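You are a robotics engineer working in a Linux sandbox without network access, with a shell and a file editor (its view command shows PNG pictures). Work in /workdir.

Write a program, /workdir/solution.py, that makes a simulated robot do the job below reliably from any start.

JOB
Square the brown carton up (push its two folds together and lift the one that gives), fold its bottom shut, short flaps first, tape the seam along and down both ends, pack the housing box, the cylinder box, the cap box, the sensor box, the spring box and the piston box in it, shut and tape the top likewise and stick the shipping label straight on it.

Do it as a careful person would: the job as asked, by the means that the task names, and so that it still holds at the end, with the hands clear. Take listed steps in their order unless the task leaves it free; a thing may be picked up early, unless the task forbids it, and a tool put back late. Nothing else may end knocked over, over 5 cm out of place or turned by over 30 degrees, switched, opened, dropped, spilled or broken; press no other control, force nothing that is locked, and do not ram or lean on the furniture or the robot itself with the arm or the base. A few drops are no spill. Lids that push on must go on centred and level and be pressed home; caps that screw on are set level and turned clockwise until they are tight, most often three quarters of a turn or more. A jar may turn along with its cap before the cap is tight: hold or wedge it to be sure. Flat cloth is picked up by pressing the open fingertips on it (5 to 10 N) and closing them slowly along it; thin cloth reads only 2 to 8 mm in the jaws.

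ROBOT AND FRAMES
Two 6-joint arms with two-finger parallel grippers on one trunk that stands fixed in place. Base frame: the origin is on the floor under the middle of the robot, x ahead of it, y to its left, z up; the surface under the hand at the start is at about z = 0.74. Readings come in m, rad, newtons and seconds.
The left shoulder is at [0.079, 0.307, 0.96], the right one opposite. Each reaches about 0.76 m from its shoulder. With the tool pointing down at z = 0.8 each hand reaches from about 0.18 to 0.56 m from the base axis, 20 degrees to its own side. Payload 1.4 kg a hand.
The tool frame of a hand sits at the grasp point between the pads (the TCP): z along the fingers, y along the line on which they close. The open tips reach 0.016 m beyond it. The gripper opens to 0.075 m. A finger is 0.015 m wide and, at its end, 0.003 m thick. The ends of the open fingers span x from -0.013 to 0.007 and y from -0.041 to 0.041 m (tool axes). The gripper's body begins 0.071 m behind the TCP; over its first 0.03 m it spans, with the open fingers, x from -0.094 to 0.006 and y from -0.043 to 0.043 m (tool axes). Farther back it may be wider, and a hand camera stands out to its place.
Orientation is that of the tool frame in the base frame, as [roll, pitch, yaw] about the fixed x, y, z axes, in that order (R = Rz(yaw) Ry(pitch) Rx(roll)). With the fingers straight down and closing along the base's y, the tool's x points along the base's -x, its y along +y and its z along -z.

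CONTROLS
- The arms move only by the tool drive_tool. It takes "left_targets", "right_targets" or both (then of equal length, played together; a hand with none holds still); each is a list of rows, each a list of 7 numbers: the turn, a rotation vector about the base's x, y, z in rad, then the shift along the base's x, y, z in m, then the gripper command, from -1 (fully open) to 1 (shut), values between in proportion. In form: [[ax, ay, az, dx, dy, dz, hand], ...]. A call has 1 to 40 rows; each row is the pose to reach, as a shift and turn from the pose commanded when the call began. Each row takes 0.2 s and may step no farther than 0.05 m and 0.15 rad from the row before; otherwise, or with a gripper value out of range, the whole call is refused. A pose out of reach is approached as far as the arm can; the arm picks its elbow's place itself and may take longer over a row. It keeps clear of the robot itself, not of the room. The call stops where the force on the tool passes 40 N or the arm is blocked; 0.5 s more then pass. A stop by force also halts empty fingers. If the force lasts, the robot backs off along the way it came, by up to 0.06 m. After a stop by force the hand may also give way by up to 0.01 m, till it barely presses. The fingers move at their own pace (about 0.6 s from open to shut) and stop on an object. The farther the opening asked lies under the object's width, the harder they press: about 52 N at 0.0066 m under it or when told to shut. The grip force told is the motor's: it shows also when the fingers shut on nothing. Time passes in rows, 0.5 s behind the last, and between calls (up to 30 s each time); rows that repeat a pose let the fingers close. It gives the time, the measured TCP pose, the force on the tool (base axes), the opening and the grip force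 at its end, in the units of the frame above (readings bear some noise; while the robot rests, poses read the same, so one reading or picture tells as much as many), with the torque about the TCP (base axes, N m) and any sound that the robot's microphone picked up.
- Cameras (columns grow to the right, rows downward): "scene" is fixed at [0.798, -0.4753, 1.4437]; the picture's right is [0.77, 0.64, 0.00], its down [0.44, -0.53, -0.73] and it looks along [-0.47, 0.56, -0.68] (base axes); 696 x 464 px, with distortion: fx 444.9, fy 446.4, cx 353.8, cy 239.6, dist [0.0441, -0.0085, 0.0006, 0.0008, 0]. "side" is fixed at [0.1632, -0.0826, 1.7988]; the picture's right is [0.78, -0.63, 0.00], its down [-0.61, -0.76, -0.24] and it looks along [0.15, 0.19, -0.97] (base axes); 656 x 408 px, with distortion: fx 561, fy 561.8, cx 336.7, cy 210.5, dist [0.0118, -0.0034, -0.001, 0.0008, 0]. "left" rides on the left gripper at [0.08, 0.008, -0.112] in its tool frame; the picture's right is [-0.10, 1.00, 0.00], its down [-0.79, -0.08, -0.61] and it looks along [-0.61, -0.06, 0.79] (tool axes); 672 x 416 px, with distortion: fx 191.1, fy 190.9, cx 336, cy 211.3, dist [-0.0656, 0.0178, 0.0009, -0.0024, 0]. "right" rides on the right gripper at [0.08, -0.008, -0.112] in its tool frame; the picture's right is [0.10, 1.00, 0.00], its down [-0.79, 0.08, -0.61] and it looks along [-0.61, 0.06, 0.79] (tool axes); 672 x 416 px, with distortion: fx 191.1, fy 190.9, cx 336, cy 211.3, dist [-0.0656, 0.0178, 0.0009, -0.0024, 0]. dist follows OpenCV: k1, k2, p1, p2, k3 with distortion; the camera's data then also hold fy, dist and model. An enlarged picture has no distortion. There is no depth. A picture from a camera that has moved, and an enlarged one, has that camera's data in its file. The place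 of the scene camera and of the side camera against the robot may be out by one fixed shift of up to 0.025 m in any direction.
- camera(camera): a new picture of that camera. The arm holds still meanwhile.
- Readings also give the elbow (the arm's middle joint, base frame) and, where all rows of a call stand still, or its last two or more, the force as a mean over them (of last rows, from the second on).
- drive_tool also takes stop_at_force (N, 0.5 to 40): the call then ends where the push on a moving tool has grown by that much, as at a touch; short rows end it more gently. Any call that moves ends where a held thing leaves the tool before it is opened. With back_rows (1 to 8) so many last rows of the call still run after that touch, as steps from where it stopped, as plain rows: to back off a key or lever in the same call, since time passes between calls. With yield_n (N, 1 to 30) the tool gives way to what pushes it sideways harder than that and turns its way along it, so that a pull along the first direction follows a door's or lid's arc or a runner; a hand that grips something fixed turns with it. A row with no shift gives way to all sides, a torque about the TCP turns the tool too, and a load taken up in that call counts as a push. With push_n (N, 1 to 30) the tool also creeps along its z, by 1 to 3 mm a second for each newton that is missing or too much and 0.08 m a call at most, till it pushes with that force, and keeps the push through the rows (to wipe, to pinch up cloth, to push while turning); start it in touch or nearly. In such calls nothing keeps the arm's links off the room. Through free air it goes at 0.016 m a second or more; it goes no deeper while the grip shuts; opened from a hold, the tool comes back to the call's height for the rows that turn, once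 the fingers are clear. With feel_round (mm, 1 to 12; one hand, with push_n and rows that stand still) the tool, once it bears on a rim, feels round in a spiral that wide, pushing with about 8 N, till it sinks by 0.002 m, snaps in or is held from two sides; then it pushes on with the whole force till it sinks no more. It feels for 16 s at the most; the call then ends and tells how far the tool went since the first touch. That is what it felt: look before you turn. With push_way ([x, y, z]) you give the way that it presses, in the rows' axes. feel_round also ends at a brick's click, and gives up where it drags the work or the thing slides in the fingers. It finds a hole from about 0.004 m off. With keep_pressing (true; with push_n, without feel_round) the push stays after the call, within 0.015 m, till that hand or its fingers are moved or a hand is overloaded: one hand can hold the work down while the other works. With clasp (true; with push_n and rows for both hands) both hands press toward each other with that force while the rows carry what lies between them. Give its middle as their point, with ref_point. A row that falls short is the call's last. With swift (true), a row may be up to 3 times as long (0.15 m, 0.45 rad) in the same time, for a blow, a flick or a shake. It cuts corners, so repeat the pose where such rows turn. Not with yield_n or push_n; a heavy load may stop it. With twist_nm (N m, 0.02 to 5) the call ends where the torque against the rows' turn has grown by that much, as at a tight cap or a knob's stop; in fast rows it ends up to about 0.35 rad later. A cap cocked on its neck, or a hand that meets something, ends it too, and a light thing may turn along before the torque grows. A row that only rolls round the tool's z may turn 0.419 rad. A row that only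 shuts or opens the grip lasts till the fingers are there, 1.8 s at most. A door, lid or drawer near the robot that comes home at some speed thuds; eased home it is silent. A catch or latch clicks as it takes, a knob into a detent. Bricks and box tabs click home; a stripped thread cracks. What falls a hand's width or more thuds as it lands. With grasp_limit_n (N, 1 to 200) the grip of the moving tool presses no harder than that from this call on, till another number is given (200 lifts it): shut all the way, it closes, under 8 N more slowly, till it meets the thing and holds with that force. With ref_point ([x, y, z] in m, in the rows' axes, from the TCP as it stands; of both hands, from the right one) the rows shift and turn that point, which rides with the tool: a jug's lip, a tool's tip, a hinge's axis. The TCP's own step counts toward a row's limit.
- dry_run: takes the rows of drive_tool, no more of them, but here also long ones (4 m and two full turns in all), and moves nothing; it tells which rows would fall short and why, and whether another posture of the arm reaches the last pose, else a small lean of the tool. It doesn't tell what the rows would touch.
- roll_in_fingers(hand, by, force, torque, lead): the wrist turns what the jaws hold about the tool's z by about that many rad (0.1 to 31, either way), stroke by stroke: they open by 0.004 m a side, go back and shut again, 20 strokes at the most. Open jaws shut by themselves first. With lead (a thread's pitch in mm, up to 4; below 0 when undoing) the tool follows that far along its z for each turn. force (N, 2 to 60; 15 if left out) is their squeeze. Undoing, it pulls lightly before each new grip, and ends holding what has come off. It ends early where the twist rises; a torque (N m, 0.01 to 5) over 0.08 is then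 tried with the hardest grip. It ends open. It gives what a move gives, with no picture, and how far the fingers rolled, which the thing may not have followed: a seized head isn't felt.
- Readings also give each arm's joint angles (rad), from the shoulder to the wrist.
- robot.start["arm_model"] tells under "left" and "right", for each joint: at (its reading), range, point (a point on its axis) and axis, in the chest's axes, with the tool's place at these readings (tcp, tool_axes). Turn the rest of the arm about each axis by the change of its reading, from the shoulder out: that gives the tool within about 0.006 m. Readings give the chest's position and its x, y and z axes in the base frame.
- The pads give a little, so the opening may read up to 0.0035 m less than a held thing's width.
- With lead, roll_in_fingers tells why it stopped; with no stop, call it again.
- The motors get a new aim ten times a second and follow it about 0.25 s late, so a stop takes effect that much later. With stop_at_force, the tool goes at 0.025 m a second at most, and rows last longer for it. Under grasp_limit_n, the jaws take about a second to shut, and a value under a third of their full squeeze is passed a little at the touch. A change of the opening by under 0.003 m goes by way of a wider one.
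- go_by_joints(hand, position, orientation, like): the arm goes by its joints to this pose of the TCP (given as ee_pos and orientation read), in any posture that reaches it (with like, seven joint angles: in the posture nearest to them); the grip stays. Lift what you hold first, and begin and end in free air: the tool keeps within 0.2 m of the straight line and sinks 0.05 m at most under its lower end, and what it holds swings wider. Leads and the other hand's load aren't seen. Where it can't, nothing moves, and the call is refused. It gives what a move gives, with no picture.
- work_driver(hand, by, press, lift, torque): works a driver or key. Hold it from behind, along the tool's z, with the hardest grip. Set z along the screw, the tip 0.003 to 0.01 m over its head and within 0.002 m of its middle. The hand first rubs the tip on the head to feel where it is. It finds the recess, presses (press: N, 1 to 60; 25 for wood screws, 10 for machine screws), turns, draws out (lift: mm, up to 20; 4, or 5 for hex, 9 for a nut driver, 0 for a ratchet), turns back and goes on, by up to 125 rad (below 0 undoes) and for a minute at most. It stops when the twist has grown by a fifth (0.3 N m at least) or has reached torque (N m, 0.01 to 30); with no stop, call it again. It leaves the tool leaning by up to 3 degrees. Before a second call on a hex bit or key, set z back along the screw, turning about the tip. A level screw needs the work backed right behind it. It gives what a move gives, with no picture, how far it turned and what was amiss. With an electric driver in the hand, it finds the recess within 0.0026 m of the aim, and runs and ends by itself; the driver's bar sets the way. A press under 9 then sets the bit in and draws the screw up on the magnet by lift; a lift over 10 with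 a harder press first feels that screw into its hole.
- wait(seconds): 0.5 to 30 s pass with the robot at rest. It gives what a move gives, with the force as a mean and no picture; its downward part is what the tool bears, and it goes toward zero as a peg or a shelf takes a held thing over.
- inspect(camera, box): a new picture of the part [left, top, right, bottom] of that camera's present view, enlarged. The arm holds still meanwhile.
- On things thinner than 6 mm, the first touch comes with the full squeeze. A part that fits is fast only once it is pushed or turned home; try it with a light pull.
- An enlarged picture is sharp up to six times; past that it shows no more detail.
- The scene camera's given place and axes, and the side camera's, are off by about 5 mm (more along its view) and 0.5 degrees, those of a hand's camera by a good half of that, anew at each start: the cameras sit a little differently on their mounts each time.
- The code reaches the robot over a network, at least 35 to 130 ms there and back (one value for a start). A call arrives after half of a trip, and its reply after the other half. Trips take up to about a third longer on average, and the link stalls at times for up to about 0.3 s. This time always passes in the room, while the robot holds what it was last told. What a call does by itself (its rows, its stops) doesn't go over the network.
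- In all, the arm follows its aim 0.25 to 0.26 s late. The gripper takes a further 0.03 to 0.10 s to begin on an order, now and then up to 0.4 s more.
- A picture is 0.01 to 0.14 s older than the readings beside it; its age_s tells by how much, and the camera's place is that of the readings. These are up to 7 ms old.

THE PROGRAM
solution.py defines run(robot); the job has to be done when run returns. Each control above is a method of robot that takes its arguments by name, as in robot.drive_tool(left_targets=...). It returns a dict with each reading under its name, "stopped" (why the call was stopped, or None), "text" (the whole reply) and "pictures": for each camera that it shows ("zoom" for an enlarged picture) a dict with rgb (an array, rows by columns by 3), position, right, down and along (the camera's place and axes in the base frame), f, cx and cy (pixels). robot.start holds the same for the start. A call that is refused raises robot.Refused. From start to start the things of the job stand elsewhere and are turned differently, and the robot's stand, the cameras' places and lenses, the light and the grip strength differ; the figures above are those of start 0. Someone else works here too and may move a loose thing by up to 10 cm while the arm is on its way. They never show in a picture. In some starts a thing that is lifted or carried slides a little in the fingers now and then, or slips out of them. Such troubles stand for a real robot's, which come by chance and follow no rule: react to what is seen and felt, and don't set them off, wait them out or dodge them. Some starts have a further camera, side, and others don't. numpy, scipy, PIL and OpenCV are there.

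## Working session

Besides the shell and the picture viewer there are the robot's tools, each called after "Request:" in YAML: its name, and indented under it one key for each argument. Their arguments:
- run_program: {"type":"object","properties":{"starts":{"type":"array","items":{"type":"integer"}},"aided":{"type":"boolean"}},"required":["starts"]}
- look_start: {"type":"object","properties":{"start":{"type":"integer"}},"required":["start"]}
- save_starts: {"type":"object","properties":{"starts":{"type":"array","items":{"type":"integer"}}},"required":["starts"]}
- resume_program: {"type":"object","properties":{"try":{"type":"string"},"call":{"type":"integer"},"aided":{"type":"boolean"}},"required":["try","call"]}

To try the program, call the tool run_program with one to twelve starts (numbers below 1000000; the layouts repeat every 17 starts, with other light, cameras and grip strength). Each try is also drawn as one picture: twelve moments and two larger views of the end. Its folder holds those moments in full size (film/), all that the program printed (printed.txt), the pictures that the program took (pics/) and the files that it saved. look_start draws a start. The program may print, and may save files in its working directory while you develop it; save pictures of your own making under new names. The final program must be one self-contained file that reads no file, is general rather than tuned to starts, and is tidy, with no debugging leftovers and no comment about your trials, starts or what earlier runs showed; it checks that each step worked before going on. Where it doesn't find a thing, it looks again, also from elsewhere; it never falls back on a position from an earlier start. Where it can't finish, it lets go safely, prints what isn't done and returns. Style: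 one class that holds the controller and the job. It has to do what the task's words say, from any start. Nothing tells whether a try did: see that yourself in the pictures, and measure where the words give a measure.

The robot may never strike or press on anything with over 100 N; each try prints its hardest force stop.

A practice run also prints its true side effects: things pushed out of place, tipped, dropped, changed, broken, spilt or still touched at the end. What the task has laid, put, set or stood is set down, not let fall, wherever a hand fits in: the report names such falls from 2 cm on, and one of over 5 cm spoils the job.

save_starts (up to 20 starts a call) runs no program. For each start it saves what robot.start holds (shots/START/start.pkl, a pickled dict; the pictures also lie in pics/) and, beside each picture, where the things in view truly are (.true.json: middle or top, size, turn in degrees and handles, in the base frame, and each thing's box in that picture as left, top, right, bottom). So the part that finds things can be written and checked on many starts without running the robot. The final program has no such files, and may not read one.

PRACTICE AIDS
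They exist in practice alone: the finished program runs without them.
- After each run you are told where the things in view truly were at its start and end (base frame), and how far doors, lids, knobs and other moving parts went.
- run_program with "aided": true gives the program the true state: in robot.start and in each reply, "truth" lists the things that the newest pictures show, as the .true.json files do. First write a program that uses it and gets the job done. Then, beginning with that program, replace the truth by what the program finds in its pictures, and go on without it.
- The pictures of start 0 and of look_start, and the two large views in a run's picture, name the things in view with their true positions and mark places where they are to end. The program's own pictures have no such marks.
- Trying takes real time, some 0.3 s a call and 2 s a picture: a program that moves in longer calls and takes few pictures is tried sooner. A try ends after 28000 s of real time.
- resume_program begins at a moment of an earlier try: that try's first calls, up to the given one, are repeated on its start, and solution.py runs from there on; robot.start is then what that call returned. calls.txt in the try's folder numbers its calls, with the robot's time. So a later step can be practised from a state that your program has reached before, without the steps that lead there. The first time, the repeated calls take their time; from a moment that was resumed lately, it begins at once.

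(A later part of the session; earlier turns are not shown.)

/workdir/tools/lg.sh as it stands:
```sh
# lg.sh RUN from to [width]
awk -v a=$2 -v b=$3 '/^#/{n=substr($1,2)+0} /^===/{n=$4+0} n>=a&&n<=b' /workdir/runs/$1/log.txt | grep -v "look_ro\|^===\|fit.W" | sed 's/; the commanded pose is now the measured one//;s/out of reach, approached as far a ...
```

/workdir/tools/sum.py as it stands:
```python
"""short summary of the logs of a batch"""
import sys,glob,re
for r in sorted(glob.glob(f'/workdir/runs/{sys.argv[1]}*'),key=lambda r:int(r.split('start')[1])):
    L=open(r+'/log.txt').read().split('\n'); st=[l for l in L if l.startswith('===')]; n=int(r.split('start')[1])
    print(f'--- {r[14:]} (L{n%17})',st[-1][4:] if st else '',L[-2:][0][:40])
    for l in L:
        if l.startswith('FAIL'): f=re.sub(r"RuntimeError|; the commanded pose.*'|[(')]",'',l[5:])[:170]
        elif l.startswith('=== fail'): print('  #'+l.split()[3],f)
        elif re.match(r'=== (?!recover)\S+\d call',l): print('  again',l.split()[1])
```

Request:
run_program:
  starts: [119,123,143,127,128,130,131,132]
  aided: true

```text
start 119: the program ran to its end; ended at 1621 s after 514 calls; force stops 0; side effects: none; picture: runs/097_start119/film.png
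truly, at the start (base frame, m): brown carton middle [0.281, 0.073, 0.742], turned -26.0 degrees; housing box middle [0.398, 0.46, 0.763], turned -86.0 degrees; brown carton inside top [0.263, 0.038, 0.818], turned -26.0 degrees; cylinder box middle [0.402, 0.33, 0.765], turned -91.0 degrees; cap box middle [0.318, 0.458, 0.766], turned -89.0 degrees; sensor box middle [0.322, 0.328, 0.761], turned -85.0 degrees; spring box middle [0.245, 0.455, 0.762], turned -84.0 degrees; piston box middle [0.249, 0.325, 0.763], turned -90.0 degrees; shipping label middle [0.441, -0.294, 0.815], turned -120.0 degrees; brown carton left bottom flap middle [0.214, 0.017, 0.748], turned to 0.0 degrees (shut 90.0, open 0.0); brown carton left wall middle [0.25, 0.089, 0.748], turned to 2.0 degrees (shut 90.0, open 0.0); brown carton front bottom flap middle [0.244, -0.002, 0.742], turned to 0.0 degrees (shut 90.0, open 0.0); brown carton left top flap middle [0.285, 0.161, 0.748], turned to 0.0 degrees (shut 90.0, open 0.0); brown carton front top flap middle [0.318, 0.149, 0.742], turned to 0.0 degrees (shut 90.0, open 0.0); brown carton back bottom flap middle [0.378, -0.068, 0.751], turned to 0.0 degrees (shut 90.0, open 0.0); brown carton back wall middle [0.415, 0.007, 0.751], turned to 178.0 degrees (shut 90.0, open 0.0)
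truly, at the end (base frame, m): brown carton middle [0.468, -0.012, 0.787], turned -44.0 degrees; housing box middle [0.474, -0.086, 0.762], turned 128.0 degrees; cylinder box middle [0.432, -0.127, 0.764], turned -41.0 degrees; spring box middle [0.393, -0.096, 0.796], turned 137.0 degrees; piston box middle [0.432, -0.049, 0.791], turned -46.0 degrees; shipping label middle [0.391, -0.095, 0.835], turned -133.0 degrees; red tape gun middle [0.242, -0.438, 0.769], turned -83.0 degrees; order board middle [0.315, 0.389, 0.744], turned -88.0 degrees; label feeder middle [0.464, -0.307, 0.777], turned -120.0 degrees; brown carton back wall middle [0.364, -0.125, 0.787], turned to 91.5 degrees (shut 90.0, open 0.0); brown carton back top flap middle [0.391, -0.098, 0.833], turned to 90.2 degrees (shut 90.0, open 0.0); hose plug middle [0.498, 0.442, 0.746], turned 90.0 degrees; brown carton right top flap middle [0.469, -0.12, 0.829], turned to 89.9 degrees (shut 90.0, open 0.0); hose plug middle [0.498, -0.472, 0.746], turned -90.0 degrees; hose plug middle [0.498, 0.478, 0.746], turned -90.0 degrees; hose plug middle [0.498, -0.508, 0.746], turned 90.0 degrees
truly, parts that move: brown carton left bottom flap turns from 90 (shut) to 0 (open) degrees: 0 at the start, -0.3 to 172 on the way, 89.7 at the end; brown carton left wall turns from 90 (shut) to 0 (open) degrees: 2 at the start, 2 to 91.5 on the way, 88.5 at the end; brown carton front bottom flap turns from 90 (shut) to 0 (open) degrees: 0 at the start, 0 to 90.9 on the way, 90 at the end; brown carton left top flap turns from 90 (shut) to 0 (open) degrees: 0 at the start, 0 to 111.9 on the way, 89.9 at the end; brown carton front top flap turns from 90 (shut) to 0 (open) degrees: 0 at the start, -1.4 to 90.3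 on the way, 90.2 at the end; brown carton back bottom flap turns from 90 (shut) to 0 (open) degrees: 0 at the start, -0.8 to 90.6 on the way, 90 at the end; brown carton back wall turns from 90 (shut) to 0 (open) degrees: 178 at the start, 53.3 to 178 on the way, 91.5 at the end; brown carton back top flap turns from 90 (shut) to 0 (open) degrees: 0 at the start, -7 to 90.3 on the way, 90.2 at the end

start 123: the program ran to its end; ended at 550 s after 177 calls; force stops 0; side effects: none; picture: runs/097_start123/film.png
truly, at the start (base frame, m): brown carton middle [0.368, -0.034, 0.742], turned -101.0 degrees; housing box middle [0.45, 0.333, 0.763], turned -92.0 degrees; brown carton inside top [0.329, -0.026, 0.818], turned -101.0 degrees; cylinder box middle [0.441, 0.203, 0.765], turned -97.0 degrees; cap box middle [0.37, 0.338, 0.766], turned -95.0 degrees; sensor box middle [0.362, 0.208, 0.761], turned -91.0 degrees; spring box middle [0.297, 0.343, 0.762], turned -90.0 degrees; piston box middle [0.289, 0.213, 0.763], turned -96.0 degrees; shipping label middle [0.506, -0.466, 0.815], turned -106.0 degrees; brown carton back wall middle [0.338, -0.181, 0.751], turned to 178.0 degrees (shut 90.0, open 0.0); brown carton back bottom flap middle [0.256, -0.164, 0.751], turned to 0.0 degrees (shut 90.0, open 0.0); order board middle [0.361, 0.27, 0.744], turned -94.0 degrees; brown carton front bottom flap middle [0.286, -0.017, 0.742], turned to 0.0 degrees (shut 90.0, open 0.0); brown carton left wall middle [0.375, 0.0, 0.748], turned to 2.0 degrees (shut 90.0, open 0.0); brown carton right wall middle [0.331, -0.216, 0.744], turned to 2.0 degrees (shut 90.0, open 0.0); brown carton left bottom flap middle [0.297, 0.016, 0.748],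 turned to 0.0 degrees (shut 90.0, open 0.0)
truly, at the end (base frame, m): brown carton middle [0.418, -0.018, 0.742], turned -74.0 degrees; housing box middle [0.45, 0.333, 0.763], turned -92.0 degrees; brown carton inside top [0.38, -0.029, 0.818], turned -74.0 degrees; cylinder box middle [0.441, 0.203, 0.765], turned -97.0 degrees; cap box middle [0.37, 0.338, 0.766], turned -95.0 degrees; sensor box middle [0.362, 0.208, 0.761], turned -91.0 degrees; spring box middle [0.297, 0.343, 0.762], turned -90.0 degrees; piston box middle [0.289, 0.213, 0.763], turned -96.0 degrees; shipping label middle [0.506, -0.466, 0.815], turned -106.0 degrees; order board middle [0.361, 0.27, 0.744], turned -94.0 degrees; red tape gun middle [0.37, -0.484, 0.769], turned -89.0 degrees; brown carton right bottom flap middle [0.391, -0.218, 0.744], turned to -0.0 degrees (shut 90.0, open 0.0); brown carton back bottom flap middle [0.378, -0.185, 0.751], turned to 0.0 degrees (shut 90.0, open 0.0); brown carton right wall middle [0.468, -0.197, 0.744], turned to 2.0 degrees (shut 90.0, open 0.0); brown carton back wall middle [0.458, -0.163, 0.751], turned to 178.0 degrees (shut 90.0, open 0.0); label feeder middle [0.53, -0.473, 0.777], turned -106.0 degrees
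truly, parts that move: brown carton back wall turns from 90 (shut) to 0 (open) degrees: 178 at the start, 177.9 to 178 on the way, 178 at the end; brown carton back bottom flap turns from 90 (shut) to 0 (open) degrees: 0 at the start, 0 to 0 on the way, 0 at the end; brown carton front bottom flap turns from 90 (shut) to 0 (open) degrees: 0 at the start, 0 to 0.1 on the way, 0.1 at the end; brown carton left wall turns from 90 (shut) to 0 (open) degrees: 2 at the start, 2 to 2.1 on the way, 2 at the end; brown carton right wall turns from 90 (shut) to 0 (open) degrees: 2 at the start, 2 to 2.1 on the way, 2 at the end; brown carton left bottom flap turns from 90 (shut) to 0 (open) degrees: 0 at the start, 0 to 0 on the way, 0 at the end; brown carton right bottom flap turns from 90 (shut) to 0 (open) degrees: -0 at the start, -0 to -0 on the way, -0 at the end; brown carton left top flap turns from 90 (shut) to 0 (open) degrees: 0 at the start, 0 to 0 on the way, 0 at the end

start 143: the program ran to its end; ended at 1799 s after 558 calls; force stops 0; side effects: none; picture: runs/097_start143/film.png
truly, at the start (base frame, m): brown carton middle [0.457, -0.124, 0.742], turned -92.0 degrees; housing box middle [0.525, 0.258, 0.763], turned -82.0 degrees; brown carton inside top [0.418, -0.123, 0.818], turned -92.0 degrees; cylinder box middle [0.539, 0.128, 0.765], turned -87.0 degrees; cap box middle [0.445, 0.249, 0.766], turned -85.0 degrees; sensor box middle [0.459, 0.12, 0.761], turned -81.0 degrees; spring box middle [0.373, 0.241, 0.762], turned -80.0 degrees; piston box middle [0.387, 0.112, 0.763], turned -86.0 degrees; shipping label middle [0.648, -0.504, 0.815], turned -71.0 degrees; brown carton front bottom flap middle [0.373, -0.121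, 0.742], turned to 0.0 degrees (shut 90.0, open 0.0); brown carton left bottom flap middle [0.379, -0.086, 0.748], turned to 0.0 degrees (shut 90.0, open 0.0); order board middle [0.448, 0.181, 0.744], turned -84.0 degrees; brown carton back bottom flap middle [0.367, -0.271, 0.751], turned to 0.0 degrees (shut 90.0, open 0.0); brown carton left wall middle [0.458, -0.089, 0.748], turned to 2.0 degrees (shut 90.0, open 0.0); brown carton back wall middle [0.451, -0.274, 0.751], turned to 178.0 degrees (shut 90.0, open 0.0); brown carton left top flap middle [0.538, -0.093, 0.748], turned to 0.0 degrees (shut 90.0, open 0.0)
truly, at the end (base frame, m): brown carton middle [0.493, -0.044, 0.787], turned -43.0 degrees; housing box middle [0.505, -0.12, 0.762], turned 132.0 degrees; brown carton inside top [0.44, -0.1, 0.748], turned -43.0 degrees; cylinder box middle [0.461, -0.162, 0.764], turned -40.0 degrees; cap box middle [0.39, -0.094, 0.765], turned 132.0 degrees; sensor box middle [0.437, -0.061, 0.76], turned 137.0 degrees; spring box middle [0.422, -0.13, 0.796], turned -42.0 degrees; piston box middle [0.46, -0.08, 0.79], turned -45.0 degrees; shipping label middle [0.467, -0.075, 0.835], turned 47.0 degrees; brown carton back wall middle [0.391, -0.159, 0.787], turned to 91.9 degrees (shut 90.0, open 0.0); brown carton back top flap middle [0.417, -0.131, 0.833], turned to 89.8 degrees (shut 90.0, open 0.0); brown carton right top flap middle [0.495, -0.153, 0.829], turned to 89.9 degrees (shut 90.0, open 0.0); order board middle [0.448, 0.181, 0.744], turned -84.0 degrees; brown carton left top flap middle [0.389, -0.05, 0.829], turned to 89.9 degrees (shut 90.0, open 0.0); brown carton back bottom flap middle [0.417, -0.131, 0.742], turned to 90.0 degrees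 (shut 90.0, open 0.0); brown carton right wall middle [0.523, -0.178, 0.787], turned to 88.1 degrees (shut 90.0, open 0.0)
truly, parts that move: brown carton front bottom flap turns from 90 (shut) to 0 (open) degrees: 0 at the start, 0 to 90.8 on the way, 90 at the end; brown carton left bottom flap turns from 90 (shut) to 0 (open) degrees: 0 at the start, 0 to 171.4 on the way, 89.7 at the end; brown carton back bottom flap turns from 90 (shut) to 0 (open) degrees: 0 at the start, -1 to 90.6 on the way, 90 at the end; brown carton left wall turns from 90 (shut) to 0 (open) degrees: 2 at the start, 2 to 90.6 on the way, 88.1 at the end; brown carton back wall turns from 90 (shut) to 0 (open) degrees: 178 at the start, 55.5 to 178 on the way, 91.9 at the end; brown carton left top flap turns from 90 (shut) to 0 (open) degrees: 0 at the start, 0 to 125.6 on the way, 89.9 at the end; brown carton front top flap turns from 90 (shut) to 0 (open) degrees: 0 at the start, -0.2 to 90.3 on the way, 90.2 at the end; brown carton back top flap turns from 90 (shut) to 0 (open) degrees: 0 at the start, -3.8 to 90.3 on the way, 89.8 at the end

start 127: the program ran to its end; ended at 1698 s after 542 calls; force stops 0; side effects: none; picture: runs/097_start127/film.png
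truly, at the start (base frame, m): brown carton middle [0.449, -0.041, 0.742], turned -93.0 degrees; housing box middle [0.449, 0.144, 0.763], turned 171.0 degrees; brown carton inside top [0.409, -0.039, 0.818], turned -93.0 degrees; cylinder box middle [0.322, 0.17, 0.765], turned 166.0 degrees; cap box middle [0.465, 0.223, 0.766], turned 168.0 degrees; sensor box middle [0.337, 0.248, 0.761], turned 172.0 degrees; spring box middle [0.479, 0.294, 0.762], turned 173.0 degrees; piston box middle [0.351, 0.32, 0.763], turned 167.0 degrees; shipping label middle [0.57, -0.389, 0.815], turned -103.0 degrees; order board middle [0.399, 0.241, 0.744], turned 169.0 degrees; brown carton left bottom flap middle [0.371, -0.002, 0.748], turned to 0.0 degrees (shut 90.0, open 0.0); brown carton front bottom flap middle [0.365, -0.037, 0.742], turned to 0.0 degrees (shut 90.0, open 0.0); brown carton left wall middle [0.45, -0.006, 0.748], turned to 2.0 degrees (shut 90.0, open 0.0); brown carton back bottom flap middle [0.357, -0.187, 0.751], turned to 0.0 degrees (shut 90.0, open 0.0); brown carton right bottom flap middle [0.359, -0.222, 0.744], turned to -0.0 degrees (shut 90.0, open 0.0); brown carton left top flap middle [0.53, -0.01, 0.748], turned to 0.0 degrees (shut 90.0, open 0.0)
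truly, at the end (base frame, m): brown carton middle [0.474, -0.03, 0.787], turned -44.0 degrees; housing box middle [0.485, -0.101, 0.762], turned 136.0 degrees; brown carton inside top [0.421, -0.085, 0.748], turned -44.0 degrees; cylinder box middle [0.441, -0.145, 0.764], turned 142.0 degrees; cap box middle [0.371, -0.078, 0.765], turned 130.0 degrees; sensor box middle [0.418, -0.045, 0.76], turned 136.0 degrees; spring box middle [0.401, -0.116, 0.796], turned 137.0 degrees; piston box middle [0.442, -0.068, 0.791], turned 137.0 degrees; shipping label middle [0.396, -0.109, 0.835], turned -135.0 degrees; order board middle [0.399, 0.241, 0.744], turned 169.0 degrees; brown carton back wall middle [0.371, -0.144, 0.787], turned to 92.2 degrees (shut 90.0, open 0.0); red tape gun middle [0.394, -0.534, 0.769], turned -93.0 degrees; brown carton back top flap middle [0.398, -0.117, 0.833], turned to 90.1 degrees (shut 90.0, open 0.0); brown carton right top flap middle [0.475, -0.139, 0.829], turned to 89.9 degrees (shut 90.0, open 0.0); brown carton right wall middle [0.503, -0.165, 0.787], turned to 87.8 degrees (shut 90.0, open 0.0); brown carton back bottom flap middle [0.398, -0.117, 0.742], turned to 90.0 degrees (shut 90.0, open 0.0)
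truly, parts that move: brown carton left bottom flap turns from 90 (shut) to 0 (open) degrees: 0 at the start, -0.2 to 172 on the way, 89.7 at the end; brown carton front bottom flap turns from 90 (shut) to 0 (open) degrees: 0 at the start, 0 to 90.8 on the way, 90 at the end; brown carton left wall turns from 90 (shut) to 0 (open) degrees: 2 at the start, 2 to 90.9 on the way, 87.8 at the end; brown carton back bottom flap turns from 90 (shut) to 0 (open) degrees: 0 at the start, -0.9 to 90.6 on the way, 90 at the end; brown carton right bottom flap turns from 90 (shut) to 0 (open) degrees: -0 at the start, -0 to 172 on the way, 89.7 at the end; brown carton left top flap turns from 90 (shut) to 0 (open) degrees: 0 at the start, -1.1 to 120.2 on the way, 89.9 at the end; brown carton back wall turns from 90 (shut) to 0 (open) degrees: 178 at the start, 53.5 to 178 on the way, 92.2 at the end; brown carton front top flap turns from 90 (shut) to 0 (open) degrees: 0 at the start, -1.5 to 90.3 on the way, 90.2 at the end

start 128: the program ran to its end; ended at 1474 s after 435 calls; force stops 0; side effects: pk label is still touched; picture: runs/097_start128/film.png
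truly, at the start (base frame, m): brown carton middle [0.432, -0.011, 0.742], turned -81.0 degrees; housing box middle [0.478, 0.394, 0.763], turned -73.0 degrees; brown carton inside top [0.392, -0.017, 0.818], turned -81.0 degrees; cylinder box middle [0.511, 0.268, 0.765], turned -78.0 degrees; cap box middle [0.401, 0.373, 0.766], turned -76.0 degrees; sensor box middle [0.434, 0.247, 0.761], turned -72.0 degrees; spring box middle [0.33, 0.355, 0.762], turned -71.0 degrees; piston box middle [0.363, 0.229, 0.763], turned -77.0 degrees; shipping label middle [0.53, -0.424, 0.815], turned -59.0 degrees; brown carton left bottom flap middle [0.347, 0.012, 0.748], turned to 0.0 degrees (shut 90.0, open 0.0); brown carton front bottom flap middle [0.349, -0.024, 0.742], turned to 0.0 degrees (shut 90.0, open 0.0); brown carton back bottom flap middle [0.371, -0.172, 0.751], turned to 0.0 degrees (shut 90.0, open 0.0); brown carton left wall middle [0.426, 0.023, 0.748], turned to 2.0 degrees (shut 90.0, open 0.0); order board middle [0.413, 0.306, 0.744], turned -75.0 degrees; brown carton right bottom flap middle [0.38, -0.206, 0.744], turned to -0.0 degrees (shut 90.0, open 0.0); brown carton back wall middle [0.454, -0.159, 0.751], turned to 178.0 degrees (shut 90.0, open 0.0)
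truly, at the end (base frame, m): brown carton middle [0.476, -0.021, 0.787], turned -42.0 degrees; housing box middle [0.487, -0.095, 0.762], turned 132.0 degrees; brown carton inside top [0.425, -0.078, 0.748], turned -42.0 degrees; cylinder box middle [0.445, -0.136, 0.764], turned -37.0 degrees; cap box middle [0.374, -0.074, 0.765], turned 135.0 degrees; sensor box middle [0.42, -0.034, 0.76], turned -45.0 degrees; spring box middle [0.405, -0.109, 0.796], turned -41.0 degrees; piston box middle [0.441, -0.06, 0.79], turned 135.0 degrees; shipping label middle [0.218, -0.363, 0.939], turned 0.0 degrees; red tape gun middle [0.339, -0.423, 0.769], turned -81.0 degrees; order board middle [0.413, 0.306, 0.744], turned -75.0 degrees; brown carton back wall middle [0.376, -0.138, 0.787], turned to 91.6 degrees (shut 90.0, open 0.0); brown carton back top flap middle [0.402, -0.11, 0.833], turned to 90.1 degrees (shut 90.0, open 0.0); brown carton right top flap middle [0.48, -0.13, 0.829], turned to 90.0 degrees (shut 90.0, open 0.0); label feeder middle [0.553, -0.41, 0.777], turned -59.0 degrees; brown carton back bottom flap middle [0.402, -0.11, 0.742], turned to 90.0 degrees (shut 90.0, open 0.0)
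truly, parts that move: brown carton left bottom flap turns from 90 (shut) to 0 (open) degrees: 0 at the start, -0.3 to 170 on the way, 89.7 at the end; brown carton front bottom flap turns from 90 (shut) to 0 (open) degrees: 0 at the start, 0 to 90.9 on the way, 90 at the end; brown carton back bottom flap turns from 90 (shut) to 0 (open) degrees: 0 at the start, -1.1 to 90.6 on the way, 90 at the end; brown carton left wall turns from 90 (shut) to 0 (open) degrees: 2 at the start, 2 to 91 on the way, 88.4 at the end; brown carton right bottom flap turns from 90 (shut) to 0 (open) degrees: -0 at the start, -0 to 172 on the way, 89.7 at the end; brown carton back wall turns from 90 (shut) to 0 (open) degrees: 178 at the start, 51.9 to 178 on the way, 91.6 at the end; brown carton left top flap turns from 90 (shut) to 0 (open) degrees: 0 at the start, 0 to 125.5 on the way, 90 at the end; brown carton front top flap turns from 90 (shut) to 0 (open) degrees: 0 at the start, -0.6 to 90.3 on the way, 90.3 at the end

start 130: the program ran to its end; ended at 1448 s after 468 calls; force stops 0; side effects: none; picture: runs/097_start130/film.png
truly, at the start (base frame, m): brown carton middle [0.46, -0.055, 0.742], turned -90.0 degrees; housing box middle [0.509, 0.373, 0.763], turned -70.0 degrees; brown carton inside top [0.42, -0.055, 0.818], turned -90.0 degrees; cylinder box middle [0.55, 0.25, 0.765], turned -75.0 degrees; cap box middle [0.433, 0.348, 0.766], turned -73.0 degrees; sensor box middle [0.474, 0.225, 0.761], turned -69.0 degrees; spring box middle [0.364, 0.325, 0.762], turned -68.0 degrees; piston box middle [0.405, 0.202, 0.763], turned -74.0 degrees; shipping label middle [0.589, -0.425, 0.815], turned -90.0 degrees; brown carton front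 bottom flap middle [0.376, -0.055, 0.742], turned to 0.0 degrees (shut 90.0, open 0.0); brown carton left bottom flap middle [0.38, -0.02, 0.748], turned to 0.0 degrees (shut 90.0, open 0.0); brown carton back bottom flap middle [0.376, -0.205, 0.751], turned to 0.0 degrees (shut 90.0, open 0.0); brown carton left wall middle [0.46, -0.02, 0.748], turned to 2.0 degrees (shut 90.0, open 0.0); brown carton back wall middle [0.46, -0.205, 0.751], turned to 178.0 degrees (shut 90.0, open 0.0); brown carton left top flap middle [0.54, -0.02, 0.748], turned to 0.0 degrees (shut 90.0, open 0.0); brown carton front top flap middle [0.544, -0.055, 0.742], turned to 0.0 degrees (shut 90.0, open 0.0)
truly, at the end (base frame, m): brown carton middle [0.493, -0.011, 0.787], turned -40.0 degrees; housing box middle [0.508, -0.082, 0.762], turned 133.0 degrees; brown carton inside top [0.443, -0.07, 0.748], turned -40.0 degrees; cylinder box middle [0.466, -0.125, 0.764], turned -38.0 degrees; cap box middle [0.395, -0.064, 0.765], turned -44.0 degrees; sensor box middle [0.438, -0.026, 0.76], turned -42.0 degrees; spring box middle [0.426, -0.098, 0.796], turned -39.0 degrees; piston box middle [0.465, -0.049, 0.791], turned -44.0 degrees; shipping label middle [0.418, -0.098, 0.835], turned -131.0 degrees; red tape gun middle [0.399, -0.503, 0.769], turned -83.0 degrees; order board middle [0.45, 0.282, 0.744], turned -72.0 degrees; brown carton back wall middle [0.396, -0.131, 0.787], turned to 91.5 degrees (shut 90.0, open 0.0); brown carton back top flap middle [0.421, -0.102, 0.833], turned to 90.1 degrees (shut 90.0, open 0.0); brown carton right top flap middle [0.5, -0.119, 0.829], turned to 89.9 degrees (shut 90.0, open 0.0); brown carton back bottom flap middle [0.421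, -0.102, 0.742], turned to 90.0 degrees (shut 90.0, open 0.0); brown carton left top flap middle [0.389, -0.023, 0.829], turned to 89.9 degrees (shut 90.0, open 0.0)
truly, parts that move: brown carton front bottom flap turns from 90 (shut) to 0 (open) degrees: 0 at the start, 0 to 90.9 on the way, 90 at the end; brown carton left bottom flap turns from 90 (shut) to 0 (open) degrees: 0 at the start, -0.3 to 172 on the way, 89.7 at the end; brown carton back bottom flap turns from 90 (shut) to 0 (open) degrees: 0 at the start, -1 to 90.7 on the way, 90 at the end; brown carton left wall turns from 90 (shut) to 0 (open) degrees: 2 at the start, 2 to 91.9 on the way, 88.5 at the end; brown carton back wall turns from 90 (shut) to 0 (open) degrees: 178 at the start, 50.5 to 178 on the way, 91.5 at the end; brown carton left top flap turns from 90 (shut) to 0 (open) degrees: 0 at the start, 0 to 123.8 on the way, 89.9 at the end; brown carton front top flap turns from 90 (shut) to 0 (open) degrees: 0 at the start, -0.7 to 90.3 on the way, 90.2 at the end; brown carton back top flap turns from 90 (shut) to 0 (open) degrees: 0 at the start, -5.1 to 90.3 on the way, 90.1 at the end

start 131: the program ran to its end; ended at 1495 s after 486 calls; force stops 0; side effects: none; picture: runs/097_start131/film.png
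truly, at the start (base frame, m): brown carton middle [0.396, 0.189, 0.742], turned -81.0 degrees; housing box middle [0.339, 0.531, 0.763], turned 7.0 degrees; brown carton inside top [0.356, 0.183, 0.818], turned -81.0 degrees; cylinder box middle [0.469, 0.542, 0.765], turned 2.0 degrees; cap box middle [0.346, 0.451, 0.766], turned 4.0 degrees; sensor box middle [0.475, 0.462, 0.761], turned 8.0 degrees; spring box middle [0.352, 0.378, 0.762], turned 9.0 degrees; piston box middle [0.482, 0.389, 0.763], turned 3.0 degrees; shipping label middle [0.57, -0.298, 0.815], turned -93.0 degrees; brown carton back bottom flap middle [0.336, 0.028, 0.751], turned to 0.0 degrees (shut 90.0, open 0.0); brown carton left bottom flap middle [0.311, 0.211, 0.748], turned to 0.0 degrees (shut 90.0, open 0.0); brown carton back wall middle [0.418, 0.041, 0.751], turned to 178.0 degrees (shut 90.0, open 0.0); brown carton left wall middle [0.39, 0.224, 0.748], turned to 2.0 degrees (shut 90.0, open 0.0); order board middle [0.414, 0.452, 0.744], turned 5.0 degrees; brown carton front bottom flap middle [0.313, 0.176, 0.742], turned to 0.0 degrees (shut 90.0, open 0.0); brown carton left top flap middle [0.469, 0.236, 0.748], turned to 0.0 degrees (shut 90.0, open 0.0)
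truly, at the end (base frame, m): brown carton middle [0.475, 0.049, 0.787], turned -36.0 degrees; housing box middle [0.49, -0.019, 0.762], turned -42.0 degrees; brown carton inside top [0.43, -0.013, 0.748], turned -36.0 degrees; cylinder box middle [0.456, -0.066, 0.764], turned -36.0 degrees; cap box middle [0.381, -0.013, 0.765], turned -36.0 degrees; sensor box middle [0.415, 0.033, 0.76], turned -36.0 degrees; spring box middle [0.413, -0.04, 0.796], turned -36.0 degrees; piston box middle [0.445, 0.012, 0.791], turned -37.0 degrees; shipping label middle [0.406, -0.042, 0.836], turned -126.0 degrees; red tape gun middle [0.413, -0.368, 0.769], turned -86.0 degrees; order board middle [0.414, 0.452, 0.744], turned 5.0 degrees; brown carton back wall middle [0.388, -0.078, 0.787], turned to 91.5 degrees (shut 90.0, open 0.0); brown carton left wall middle [0.34, 0.05, 0.787], turned to 88.5 degrees (shut 90.0, open 0.0); brown carton back top flap middle [0.411, -0.047, 0.833], turned to 90.0 degrees (shut 90.0, open 0.0); brown carton left top flap middle [0.372, 0.029, 0.829], turned to 90.0 degrees (shut 90.0, open 0.0); label feeder middle [0.596, -0.3, 0.777], turned -93.0 degrees
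truly, parts that move: brown carton back bottom flap turns from 90 (shut) to 0 (open) degrees: 0 at the start, -1.5 to 90.6 on the way, 90 at the end; brown carton left bottom flap turns from 90 (shut) to 0 (open) degrees: 0 at the start, -0.1 to 172 on the way, 89.7 at the end; brown carton back wall turns from 90 (shut) to 0 (open) degrees: 178 at the start, 50.3 to 178 on the way, 91.5 at the end; brown carton left wall turns from 90 (shut) to 0 (open) degrees: 2 at the start, 2 to 91.7 on the way, 88.5 at the end; brown carton front bottom flap turns from 90 (shut) to 0 (open) degrees: 0 at the start, 0 to 90.8 on the way, 90 at the end; brown carton left top flap turns from 90 (shut) to 0 (open) degrees: 0 at the start, -0.6 to 111.6 on the way, 90 at the end; brown carton back top flap turns from 90 (shut) to 0 (open) degrees: 0 at the start, -4.3 to 90.3 on the way, 90 at the end; brown carton right bottom flap turns from 90 (shut) to 0 (open) degrees: -0 at the start, -0 to 172 on the way, 89.9 at the end

start 132: the program ran to its end; ended at 2068 s after 676 calls; force stops 0; side effects: none; picture: runs/097_start132/film.png
truly, at the start (base frame, m): brown carton middle [0.44, 0.041, 0.742], turned -99.0 degrees; housing box middle [0.477, 0.444, 0.763], turned -75.0 degrees; brown carton inside top [0.401, 0.046, 0.819], turned -99.0 degrees; cylinder box middle [0.506, 0.317, 0.765], turned -80.0 degrees; cap box middle [0.399, 0.426, 0.766], turned -78.0 degrees; sensor box middle [0.428, 0.299, 0.761], turned -74.0 degrees; spring box middle [0.328, 0.41, 0.762], turned -73.0 degrees; piston box middle [0.357, 0.283, 0.763], turned -79.0 degrees; shipping label middle [0.555, -0.285, 0.815], turned -74.0 degrees; brown carton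 back bottom flap middle [0.335, -0.095, 0.751], turned to 0.0 degrees (shut 90.0, open 0.0); brown carton front bottom flap middle [0.357, 0.053, 0.742], turned to 0.0 degrees (shut 90.0, open 0.0); brown carton left bottom flap middle [0.367, 0.087, 0.749], turned to 0.0 degrees (shut 90.0, open 0.0); order board middle [0.41, 0.359, 0.744], turned -77.0 degrees; brown carton back wall middle [0.418, -0.108, 0.751], turned to 178.0 degrees (shut 90.0, open 0.0); brown carton left wall middle [0.446, 0.075, 0.749], turned to 2.0 degrees (shut 90.0, open 0.0); brown carton back top flap middle [0.501, -0.12, 0.751], turned to -0.0 degrees (shut 90.0, open 0.0)
truly, at the end (base frame, m): brown carton middle [0.493, 0.053, 0.787], turned -31.0 degrees; housing box middle [0.518, -0.016, 0.762], turned 142.0 degrees; brown carton inside top [0.453, -0.012, 0.748], turned -31.0 degrees; cylinder box middle [0.484, -0.067, 0.764], turned -27.0 degrees; cap box middle [0.403, -0.019, 0.765], turned 146.0 degrees; sensor box middle [0.441, 0.028, 0.76], turned -30.0 degrees; piston box middle [0.468, 0.013, 0.79], turned -34.0 degrees; shipping label middle [0.555, -0.285, 0.815], turned -74.0 degrees; red tape gun middle [0.401, -0.362, 0.769], turned -89.0 degrees; order board middle [0.41, 0.359, 0.744], turned -77.0 degrees; brown carton back wall middle [0.417, -0.08, 0.787], turned to 91.6 degrees (shut 90.0, open 0.0); brown carton left wall middle [0.359, 0.044, 0.787], turned to 88.4 degrees (shut 90.0, open 0.0); brown carton left top flap middle [0.392, 0.025, 0.829], turned to 90.0 degrees (shut 90.0, open 0.0); brown carton back top flap middle [0.437, -0.048, 0.833], turned to 90.0 degrees (shut 90.0, open 0.0); label feeder middle [0.58, -0.278, 0.777], turned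 -74.0 degrees; brown carton front top flap middle [0.473, 0.021, 0.833], turned to 90.3 degrees (shut 90.0, open 0.0)
truly, parts that move: brown carton back bottom flap turns from 90 (shut) to 0 (open) degrees: 0 at the start, -1 to 90.6 on the way, 90 at the end; brown carton front bottom flap turns from 90 (shut) to 0 (open) degrees: 0 at the start, 0 to 90.9 on the way, 90 at the end; brown carton left bottom flap turns from 90 (shut) to 0 (open) degrees: 0 at the start, -0.6 to 171.6 on the way, 89.7 at the end; brown carton back wall turns from 90 (shut) to 0 (open) degrees: 178 at the start, 57 to 178 on the way, 91.6 at the end; brown carton left wall turns from 90 (shut) to 0 (open) degrees: 2 at the start, 2 to 123 on the way, 88.4 at the end; brown carton back top flap turns from 90 (shut) to 0 (open) degrees: -0 at the start, -6.2 to 90.3 on the way, 90 at the end; brown carton left top flap turns from 90 (shut) to 0 (open) degrees: 0 at the start, 0 to 114.1 on the way, 90 at the end; brown carton front top flap turns from 90 (shut) to 0 (open) degrees: 0 at the start, -1.1 to 90.3 on the way, 90.3 at the end
```

```bash
cd /workdir; python3 tools/sum.py 097 | cut -c1-260
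```

```text
--- 097_start119 (L0) park-left-right call 512 t=1620 real=1803 cpu=257 END []
--- 097_start123 (L4) park-left-right call 176 t=549 real=467 cpu=50 END ['square the carton up']
  #70 square_up the carton did not open square_up:1944
  #93 square_up the carton did not open square_up:1944
  #116 square_up the carton did not open square_up:1944
  #140 square_up the carton did not open square_up:1944
  #166 square_up the carton did not open square_up:1944
--- 097_start127 (L8) park-left-right call 540 t=1698 real=1906 cpu=277 END []
  #155 seal-bottom the right hand cannot reach where it should seal:2081 take:2017 approach:1879 travel:1537
  #184 seal-bottom the right hand cannot reach where it should seal:2081 take:2017 approach:1879 travel:1537
--- 097_start128 (L9) park-left-right call 434 t=1474 real=1634 cpu=204 END ['lay the label on']
  #392 lay_label the label does not hang in the fingers as it should lay_label:2179
  #401 lay_label the label does not hang in the fingers as it should lay_label:2179
  #410 lay_label the label does not hang in the fingers as it should lay_label:2179
  #419 lay_label the label does not hang in the fingers as it should lay_label:2179
  #428 lay_label the label does not hang in the fingers as it should lay_label:2179
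--- 097_start130 (L11) park-left-right call 466 t=1448 real=1530 cpu=168 END []
  #270 pack-sensor the left hand does not hold what it should pack:2153 take:2024 move:1399 check:1409
--- 097_start131 (L12) park-left-right call 484 t=1494 real=1672 cpu=271 END ['press the label down']
  #454 press_label the carton is not as it should be press_label:2184 see:1856
  #463 recover the carton is not as it should be recover:2238 see:1856
  #472 recover the carton is not as it should be recover:2238 see:1856
  #481 recover the carton is not as it should be recover:2238 see:1856
--- 097_start132 (L13) park-left-right call 674 t=2068 real=2327 cpu=291 END ['shut and tape the top']
  #455 seal-top the tape has a gap seal:2087
  #508 seal-top the tape has a gap seal:2087
  #560 seal-top the tape has a gap seal:2087
  #612 seal-top the tape has a gap seal:2087
  #663 seal-top the tape has a gap seal:2087
--- 097_start143 (L7) park-left-right call 556 t=1799 real=1995 cpu=252 END []
  #165 seal-bottom something holds the right hand back seal:2084 tape:2102 move:1397 settle:1422
  #206 seal-bottom something holds the right hand back seal:2084 tape:2102 move:1397 settle:1422
```

```bash
cd /workdir && sh tools/lg.sh 097_start123 44 118 200; grep "^err" runs/097_start123/log.txt
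```

```text
   plan squarin hoistin m-10  6s
   plan squarin hoistin m12 [414 -36 -73] 7s
   fit3 0.87 [367 -36 -102] c2 [-2 0 -1 0] err[0 0 0 -1]
#50 perform Le[-4 6 -7] Re[-5 -2 -4] carton[418 -32 742 -74 0]
#51 perform L R 
   fit3 0.86 [420 -34 -74] c2 [-2 1 -3 -1] err[3 0 0 0]
   fit3 0.64 [417 -33 -75] c2 [-4 1 -4 -2] err[0 1 0 -1]
#62 square_ Le[-9 8 -1]F[-3 6 14] RF[-3 1 6] op0.3 
   touch left -1.4
   touch right -2.1
#63 square_ L R op0.3 
#64 square_ R op0.3 
#65 square_ Le[-2 -5 0]F[-4 12 0] Re[-2 10 1]F[4 -13 0] op0.3 carton[417 -28 743 -74 0]
   span360 [-109.3 -9.3 2.5] [250.4 -6.1 8.3]
#66 square_ Le[-2 -3 -1]F[0 8 1] Re[1 4 7]F[5 -12 0] op0.3 carton[417 -25 763 -73 11]
   span361 [-111.0 -9.4 2.0] [242.6 -4.2 76.7]
#67 square_ LF[-3 11 3] Re[2 5 6]F[2 -13 1] op0.3 
   span361 [-111.4 -9.6 1.9] [241.8 -3.3 75.8]
#68 square_ LF[-5 10 2] Re[-1 5 8]F[0 -11 1] op0.3 
   span361 [-111.6 -9.5 1.8] [240.9 -5.9 78.2]
#69 square_ L RF[-5 1 1] op0.3 carton[417 -29 742 -74 0]
#70 square_ L RF[8 -2 -2] op0.3 
FAIL square_up RuntimeError('the carton did not open') square_up:1944
#71 let_go L RF[-8 4 -1] 
   fit3 0.84 [417 -30 -74] c3 [-5 0 -5 -4] err[0 1 1 0]
   fit3 0.62 [417 -30 -75] c3 [-4 1 -6 -5] err[0 1 1 -1]
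#84 square_ Le[-9 6 0]F[-4 5 12] Re[-2 -4 1]F[-3 0 6] 
   touch left -0.0
   touch right -0.1
#85 square_ L R 
#86 square_ L RF[-9 1 1] 
#87 square_ L R 
#88 square_ Le[1 -6 2]F[-2 12 0] Re[-1 9 1]F[6 -14 -1] carton[417 -26 742 -73 0]
   span360 [-107.6 -7.8 4.0] [252.1 -6.0 8.1]
#89 square_ Le[0 -4 1]F[-2 10 3] Re[1 2 5]F[2 -12 0] carton[416 -24 762 -73 11]
   span362 [-110.0 -7.8 3.0] [244.7 -5.8 74.8]
#90 square_ Le[0 -3 1]F[0 10 0] Re[-1 2 6]F[0 -12 0] 
   span362 [-110.5 -7.9 3.0] [243.9 -7.9 75.9]
#91 square_ LF[-2 12 3] Re[0 3 7]F[2 -13 0] 
   span361 [-110.9 -7.7 3.1] [242.8 -5.9 76.9]
#92 square_ L R carton[417 -27 742 -74 0]
#93 square_ L RF[4 -1 -2] 
FAIL square_up RuntimeError('the carton did not open') square_up:1944
#94 let_go L R 
   fit3 0.46 [416 -29 -75] c9 [-4 0 -5 -4] err[-1 0 8 -1]
   fit3 0.84 [416 -27 -74] c3 [-5 1 -6 -4] err[0 1 1 0]
   fit3 0.64 [417 -27 -75] c3 [-5 1 -6 -6] err[0 1 1 -1]
#107 square_ Le[-10 6 1]F[-2 4 12] Re[-2 -3 1]F[-2 1 6] 
   touch left 0.1
   touch right 0.1
#108 square_ L Re[-2 -1 -3]F[5 -2 -2] 
#109 square_ L R 
#110 square_ L R 
#111 square_ Le[0 -6 1]F[-4 13 1] Re[-2 9 2]F[3 -13 -2] carton[417 -24 743 -74 0]
   span359 [-107.7 -8.9 4.0] [251.3 -7.2 8.8]
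#112 square_ Le[0 -3 1]F[-3 10 1] Re[3 4 5]F[-4 -12 1] carton[417 -20 763 -73 11]
   span360 [-110.4 -8.7 3.2] [242.7 -4.2 75.2]
#113 square_ Le[0 -3 1]F[-3 10 4] Re[2 4 7]F[4 -13 0] 
   span361 [-110.7 -8.9 3.0] [242.4 -4.3 77.3]
#114 square_ Le[0 -3 1]F[-3 11 0] Re[-1 3 6]F[3 -13 0] 
   span361 [-110.7 -8.9 3.4] [242.5 -7.8 75.7]
#115 square_ L R carton[418 -24 742 -74 0]
#116 square_ L R 
FAIL square_up RuntimeError('the carton did not open') square_up:1944
#117 let_go L RF[6 -1 -2] 
   fit3 0.85 [417 -25 -74] c3 [-5 1 -6 -8] err[0 1 1 0]
err  car[-2 -2 -1] boa[3 2 0] hou[5 0 -1] cyl[13 11 -9] cap[4 1 -1] spr[4 1 -1] pis[2 0 0] sen[2 0 0] gun[-5 -1 0] lab[-7 0 -1]
```

```bash
cd /workdir && for f in runs/09[0-7]_start*/log.txt; do s=$(echo $f | sed 's/.*start\([0-9]*\).*/\1/'); if grep -q span $f; then echo "$(echo $f | cut -d/ -f2) L$((s%17)) $(grep 'touch [lr]' $f | head -2 | awk '{print $3}' | tr '\n' ' ') $(grep span $f | head -1) $(grep span $f | sed -n 2,4p | awk '{print $1}' | tr '\n' ' ')"; fi; done; grep -n "^CORNER\|^TIP\|^FINGERTIP\|^END\|^LENGTH\|^CARD" src/*.py
```

```text
090_start101 L16 -2.0 -4.1     span362 [-107.7 -16.9 2.0] [254.7 -14.4 8.2] span364 span362 span364 
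090_start85 L0 -1.0 -5.4     span363 [-108.2 -22.1 2.0] [255.0 -20.2 9.5] span346 
090_start94 L9 -0.4 -2.2     span363 [-107.4 -15.4 2.1] [255.2 -13.1 10.5] span353 
090_start97 L12 -1.4 -1.1     span362 [-107.2 -2.7 3.1] [254.3 -0.4 8.5] span351 
090_start98 L13 -3.3 -2.2     span362 [-106.6 -28.0 1.7] [255.7 -32.6 8.2] span350 
090_start99 L14 -0.1 -0.3     span362 [-107.9 4.7 3.1] [254.4 3.1 8.9] span365 span362 span364 
091_start101 L16     span363 [-107.6 -16.5 2.1] [255.0 -13.9 9.1] 
092_start101 L16 -1.6 -4.4     span362 [-107.8 -15.5 2.0] [254.6 -16.3 8.8] span347 span347 
092_start106 L4 -1.4 -2.4     span359 [-109.5 -7.5 4.2] [249.9 -8.3 10.9] span350 span350 
092_start109 L7 -0.0 -1.7     span362 [-108.4 -22.4 3.8] [253.2 -27.5 6.2] span363 span348 span348 
092_start85 L0 -1.9 -5.1     span364 [-108.7 -27.0 1.7] [255.0 -28.8 7.4] span347 span347 
092_start88 L3 -2.7 -3.3     span361 [-105.2 -21.6 2.0] [255.9 -16.5 10.4] span346 span346 
092_start95 L10 -2.1 -2.8     span362 [-107.0 -8.7 1.5] [255.1 -7.0 10.1] span349 span349 
092_start97 L12 -1.8 -1.2     span361 [-107.7 -3.4 1.7] [253.0 3.0 11.2] span349 span349 
092_start98 L13 -1.9 -0.8     span363 [-109.1 -7.4 2.4] [254.3 -11.9 8.6] span352 span352 
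094_start103 L1 -0.9 -1.0     span363 [-108.0 -13.8 3.7] [255.1 -15.8 8.8] span354 span354 
094_start107 L5 -1.6 -0.9     span362 [-106.4 -8.8 1.6] [255.2 -8.5 9.7] span351 span351 
094_start108 L6 -0.7 -0.7     span362 [-108.5 -11.6 2.6] [253.9 -14.4 8.8] span352 span352 
094_start111 L9 -0.6 -1.5     span363 [-107.6 -13.2 1.7] [255.5 -13.8 10.2] span354 span354 
094_start115 L13 -2.9 -1.3     span363 [-107.6 8.5 1.8] [255.4 4.2 6.5] span364 span364 span364 
094_start116 L14 0.1 0.3     span362 [-107.9 -6.8 1.4] [254.0 -3.9 10.8] span364 span348 span348 
094_start117 L15 -1.5 -2.2     span363 [-108.6 -14.4 3.3] [254.1 -15.4 9.3] span354 span354 
094_start126 L7 0.2 -2.2     span361 [-106.6 3.3 3.0] [254.2 0.8 8.5] span362 span350 span350 
097_start119 L0 -0.9 -5.5     span361 [-105.9 -21.1 1.3] [254.9 -15.4 9.9] span336 span336 
097_start123 L4 -1.4 -2.1     span360 [-109.3 -9.3 2.5] [250.4 -6.1 8.3] span361 span361 span361 
097_start127 L8 -0.3 -2.2     span363 [-107.6 -8.0 2.0] [254.9 -8.9 9.6] span352 span352 
097_start128 L9 0.3 -1.8     span362 [-106.8 -14.0 2.1] [255.1 -14.9 9.2] span352 span352 
097_start130 L11 -0.4 -2.5     span360 [-106.8 -19.9 2.4] [253.3 -23.0 10.4] span351 span351 
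097_start131 L12 -1.8 -1.0     span361 [-107.5 -5.4 1.8] [253.9 -1.7 9.8] span348 span348 
097_start132 L13 -2.7 -1.1     span362 [-109.0 4.7 1.7] [253.2 2.3 7.7] span364 span345 span345 
097_start143 L7 0.1 -1.7     span361 [-106.9 -3.7 2.9] [254.2 -8.5 7.9] span362 span362 span350 
src/b_arm.py:15:TIP = vec(0, 0, 0.016)
src/b_arm.py:16:CORNER = vec(0.007, 0, 0.016)
src/b_arm.py:19:FINGERTIP = vec(0.004, 0.0399, 0.0124)
src/c_vision.py:29:LENGTH, WIDTH, FLAP, CARD = 0.22, 0.15, 0.075, 0.0035
src/c_vision.py:31:END = LENGTH / 2 + CARD
```

```bash
cd /workdir && cat > solution.py <<'E'
import numpy as np, cv2
def run(robot):
    o=[]
    for h in ('left','right'):
        p=robot.inspect(camera=h,box=[336-56,205-35,336+56,205+35])['pictures']['zoom']['rgb']
        o.append((255*(np.asarray(p)/255)**.7).astype(np.uint8)[...,::-1])
    cv2.imwrite('/workdir/v/a.png',np.hstack(o))
E
grep -B3 -m1 span runs/097_start128/log.txt | cut -c1-100
```

```text
#62 square_ L R 
#63 square_ R 
#64 square_ Le[-2 -7 0]F[-4 13 7] Re[-2 6 2]F[-2 -13 1] 
   span362 [-106.8 -14.0 2.1] [255.1 -14.9 9.2]
```

Request:
resume_program:
  try: "097_start123"
  call: 65

```text
start 123: the program ran to its end; ended at 207 s after 2 calls; force stops 0; side effects: pk carton is still touched; pk carton right is still touched; picture: runs/098_start123/film.png
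truly, at the start (base frame, m): brown carton middle [0.368, -0.034, 0.742], turned -101.0 degrees; housing box middle [0.45, 0.333, 0.763], turned -92.0 degrees; brown carton inside top [0.329, -0.026, 0.818], turned -101.0 degrees; cylinder box middle [0.441, 0.203, 0.765], turned -97.0 degrees; cap box middle [0.37, 0.338, 0.766], turned -95.0 degrees; sensor box middle [0.362, 0.208, 0.761], turned -91.0 degrees; spring box middle [0.297, 0.343, 0.762], turned -90.0 degrees; piston box middle [0.289, 0.213, 0.763], turned -96.0 degrees; shipping label middle [0.506, -0.466, 0.815], turned -106.0 degrees; brown carton back wall middle [0.338, -0.181, 0.751], turned to 178.0 degrees (shut 90.0, open 0.0); brown carton back bottom flap middle [0.256, -0.164, 0.751], turned to 0.0 degrees (shut 90.0, open 0.0); order board middle [0.361, 0.27, 0.744], turned -94.0 degrees; brown carton front bottom flap middle [0.286, -0.017, 0.742], turned to 0.0 degrees (shut 90.0, open 0.0); brown carton left wall middle [0.375, 0.0, 0.748], turned to 2.0 degrees (shut 90.0, open 0.0); brown carton right wall middle [0.331, -0.216, 0.744], turned to 2.0 degrees (shut 90.0, open 0.0); brown carton left bottom flap middle [0.297, 0.016, 0.748], turned to 0.0 degrees (shut 90.0, open 0.0)
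truly, at the end (base frame, m): brown carton middle [0.417, -0.028, 0.743], turned -74.0 degrees; housing box middle [0.45, 0.333, 0.763], turned -92.0 degrees; brown carton inside top [0.379, -0.039, 0.819], turned -74.0 degrees; cylinder box middle [0.441, 0.203, 0.765], turned -97.0 degrees; cap box middle [0.37, 0.338, 0.766], turned -95.0 degrees; sensor box middle [0.362, 0.208, 0.761], turned -91.0 degrees; spring box middle [0.297, 0.343, 0.762], turned -90.0 degrees; piston box middle [0.289, 0.213, 0.763], turned -96.0 degrees; shipping label middle [0.506, -0.466, 0.815], turned -106.0 degrees; brown carton left wall middle [0.407, 0.006, 0.749], turned to 2.0 degrees (shut 90.0, open 0.0); brown carton right wall middle [0.469, -0.206, 0.747], turned to 2.0 degrees (shut 90.0, open 0.0); brown carton right bottom flap middle [0.392, -0.228, 0.747], turned to -0.0 degrees (shut 90.0, open 0.0); brown carton left bottom flap middle [0.331, -0.017, 0.749], turned to 0.0 degrees (shut 90.0, open 0.0); brown carton left top flap middle [0.484, 0.028, 0.749], turned to 0.0 degrees (shut 90.0, open 0.0); brown carton back wall middle [0.459, -0.172, 0.753], turned to 178.0 degrees (shut 90.0, open 0.0); brown carton back bottom flap middle [0.379, -0.196, 0.753], turned to 0.0 degrees (shut 90.0, open 0.0)
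truly, parts that move: brown carton back wall turns from 90 (shut) to 0 (open) degrees: 178 at the start, 178 to 178 on the way, 178 at the end; brown carton back bottom flap turns from 90 (shut) to 0 (open) degrees: 0 at the start, 0 to 0 on the way, 0 at the end; brown carton front bottom flap turns from 90 (shut) to 0 (open) degrees: 0 at the start, 0 to 0.1 on the way, 0.1 at the end; brown carton left wall turns from 90 (shut) to 0 (open) degrees: 2 at the start, 2 to 2 on the way, 2 at the end; brown carton right wall turns from 90 (shut) to 0 (open) degrees: 2 at the start, 2 to 2 on the way, 2 at the end; brown carton left bottom flap turns from 90 (shut) to 0 (open) degrees: 0 at the start, 0 to 0 on the way, 0 at the end; brown carton right bottom flap turns from 90 (shut) to 0 (open) degrees: -0 at the start, -0 to -0 on the way, -0 at the end; brown carton left top flap turns from 90 (shut) to 0 (open) degrees: 0 at the start, 0 to 0 on the way, 0 at the end
```

View /workdir/v/a.png

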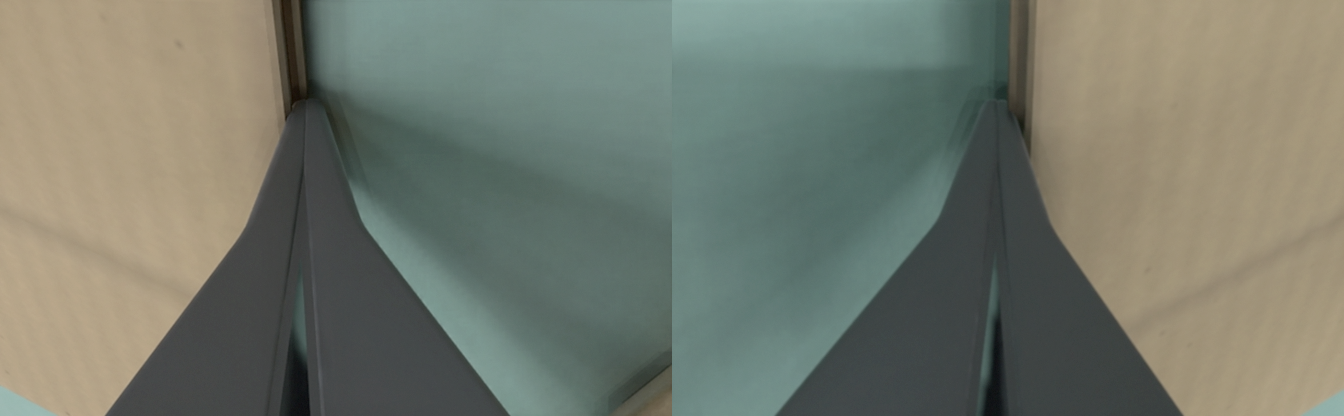

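```bash
cd /workdir && cp v/a.png v/b.png
```

```text
(no output)
```

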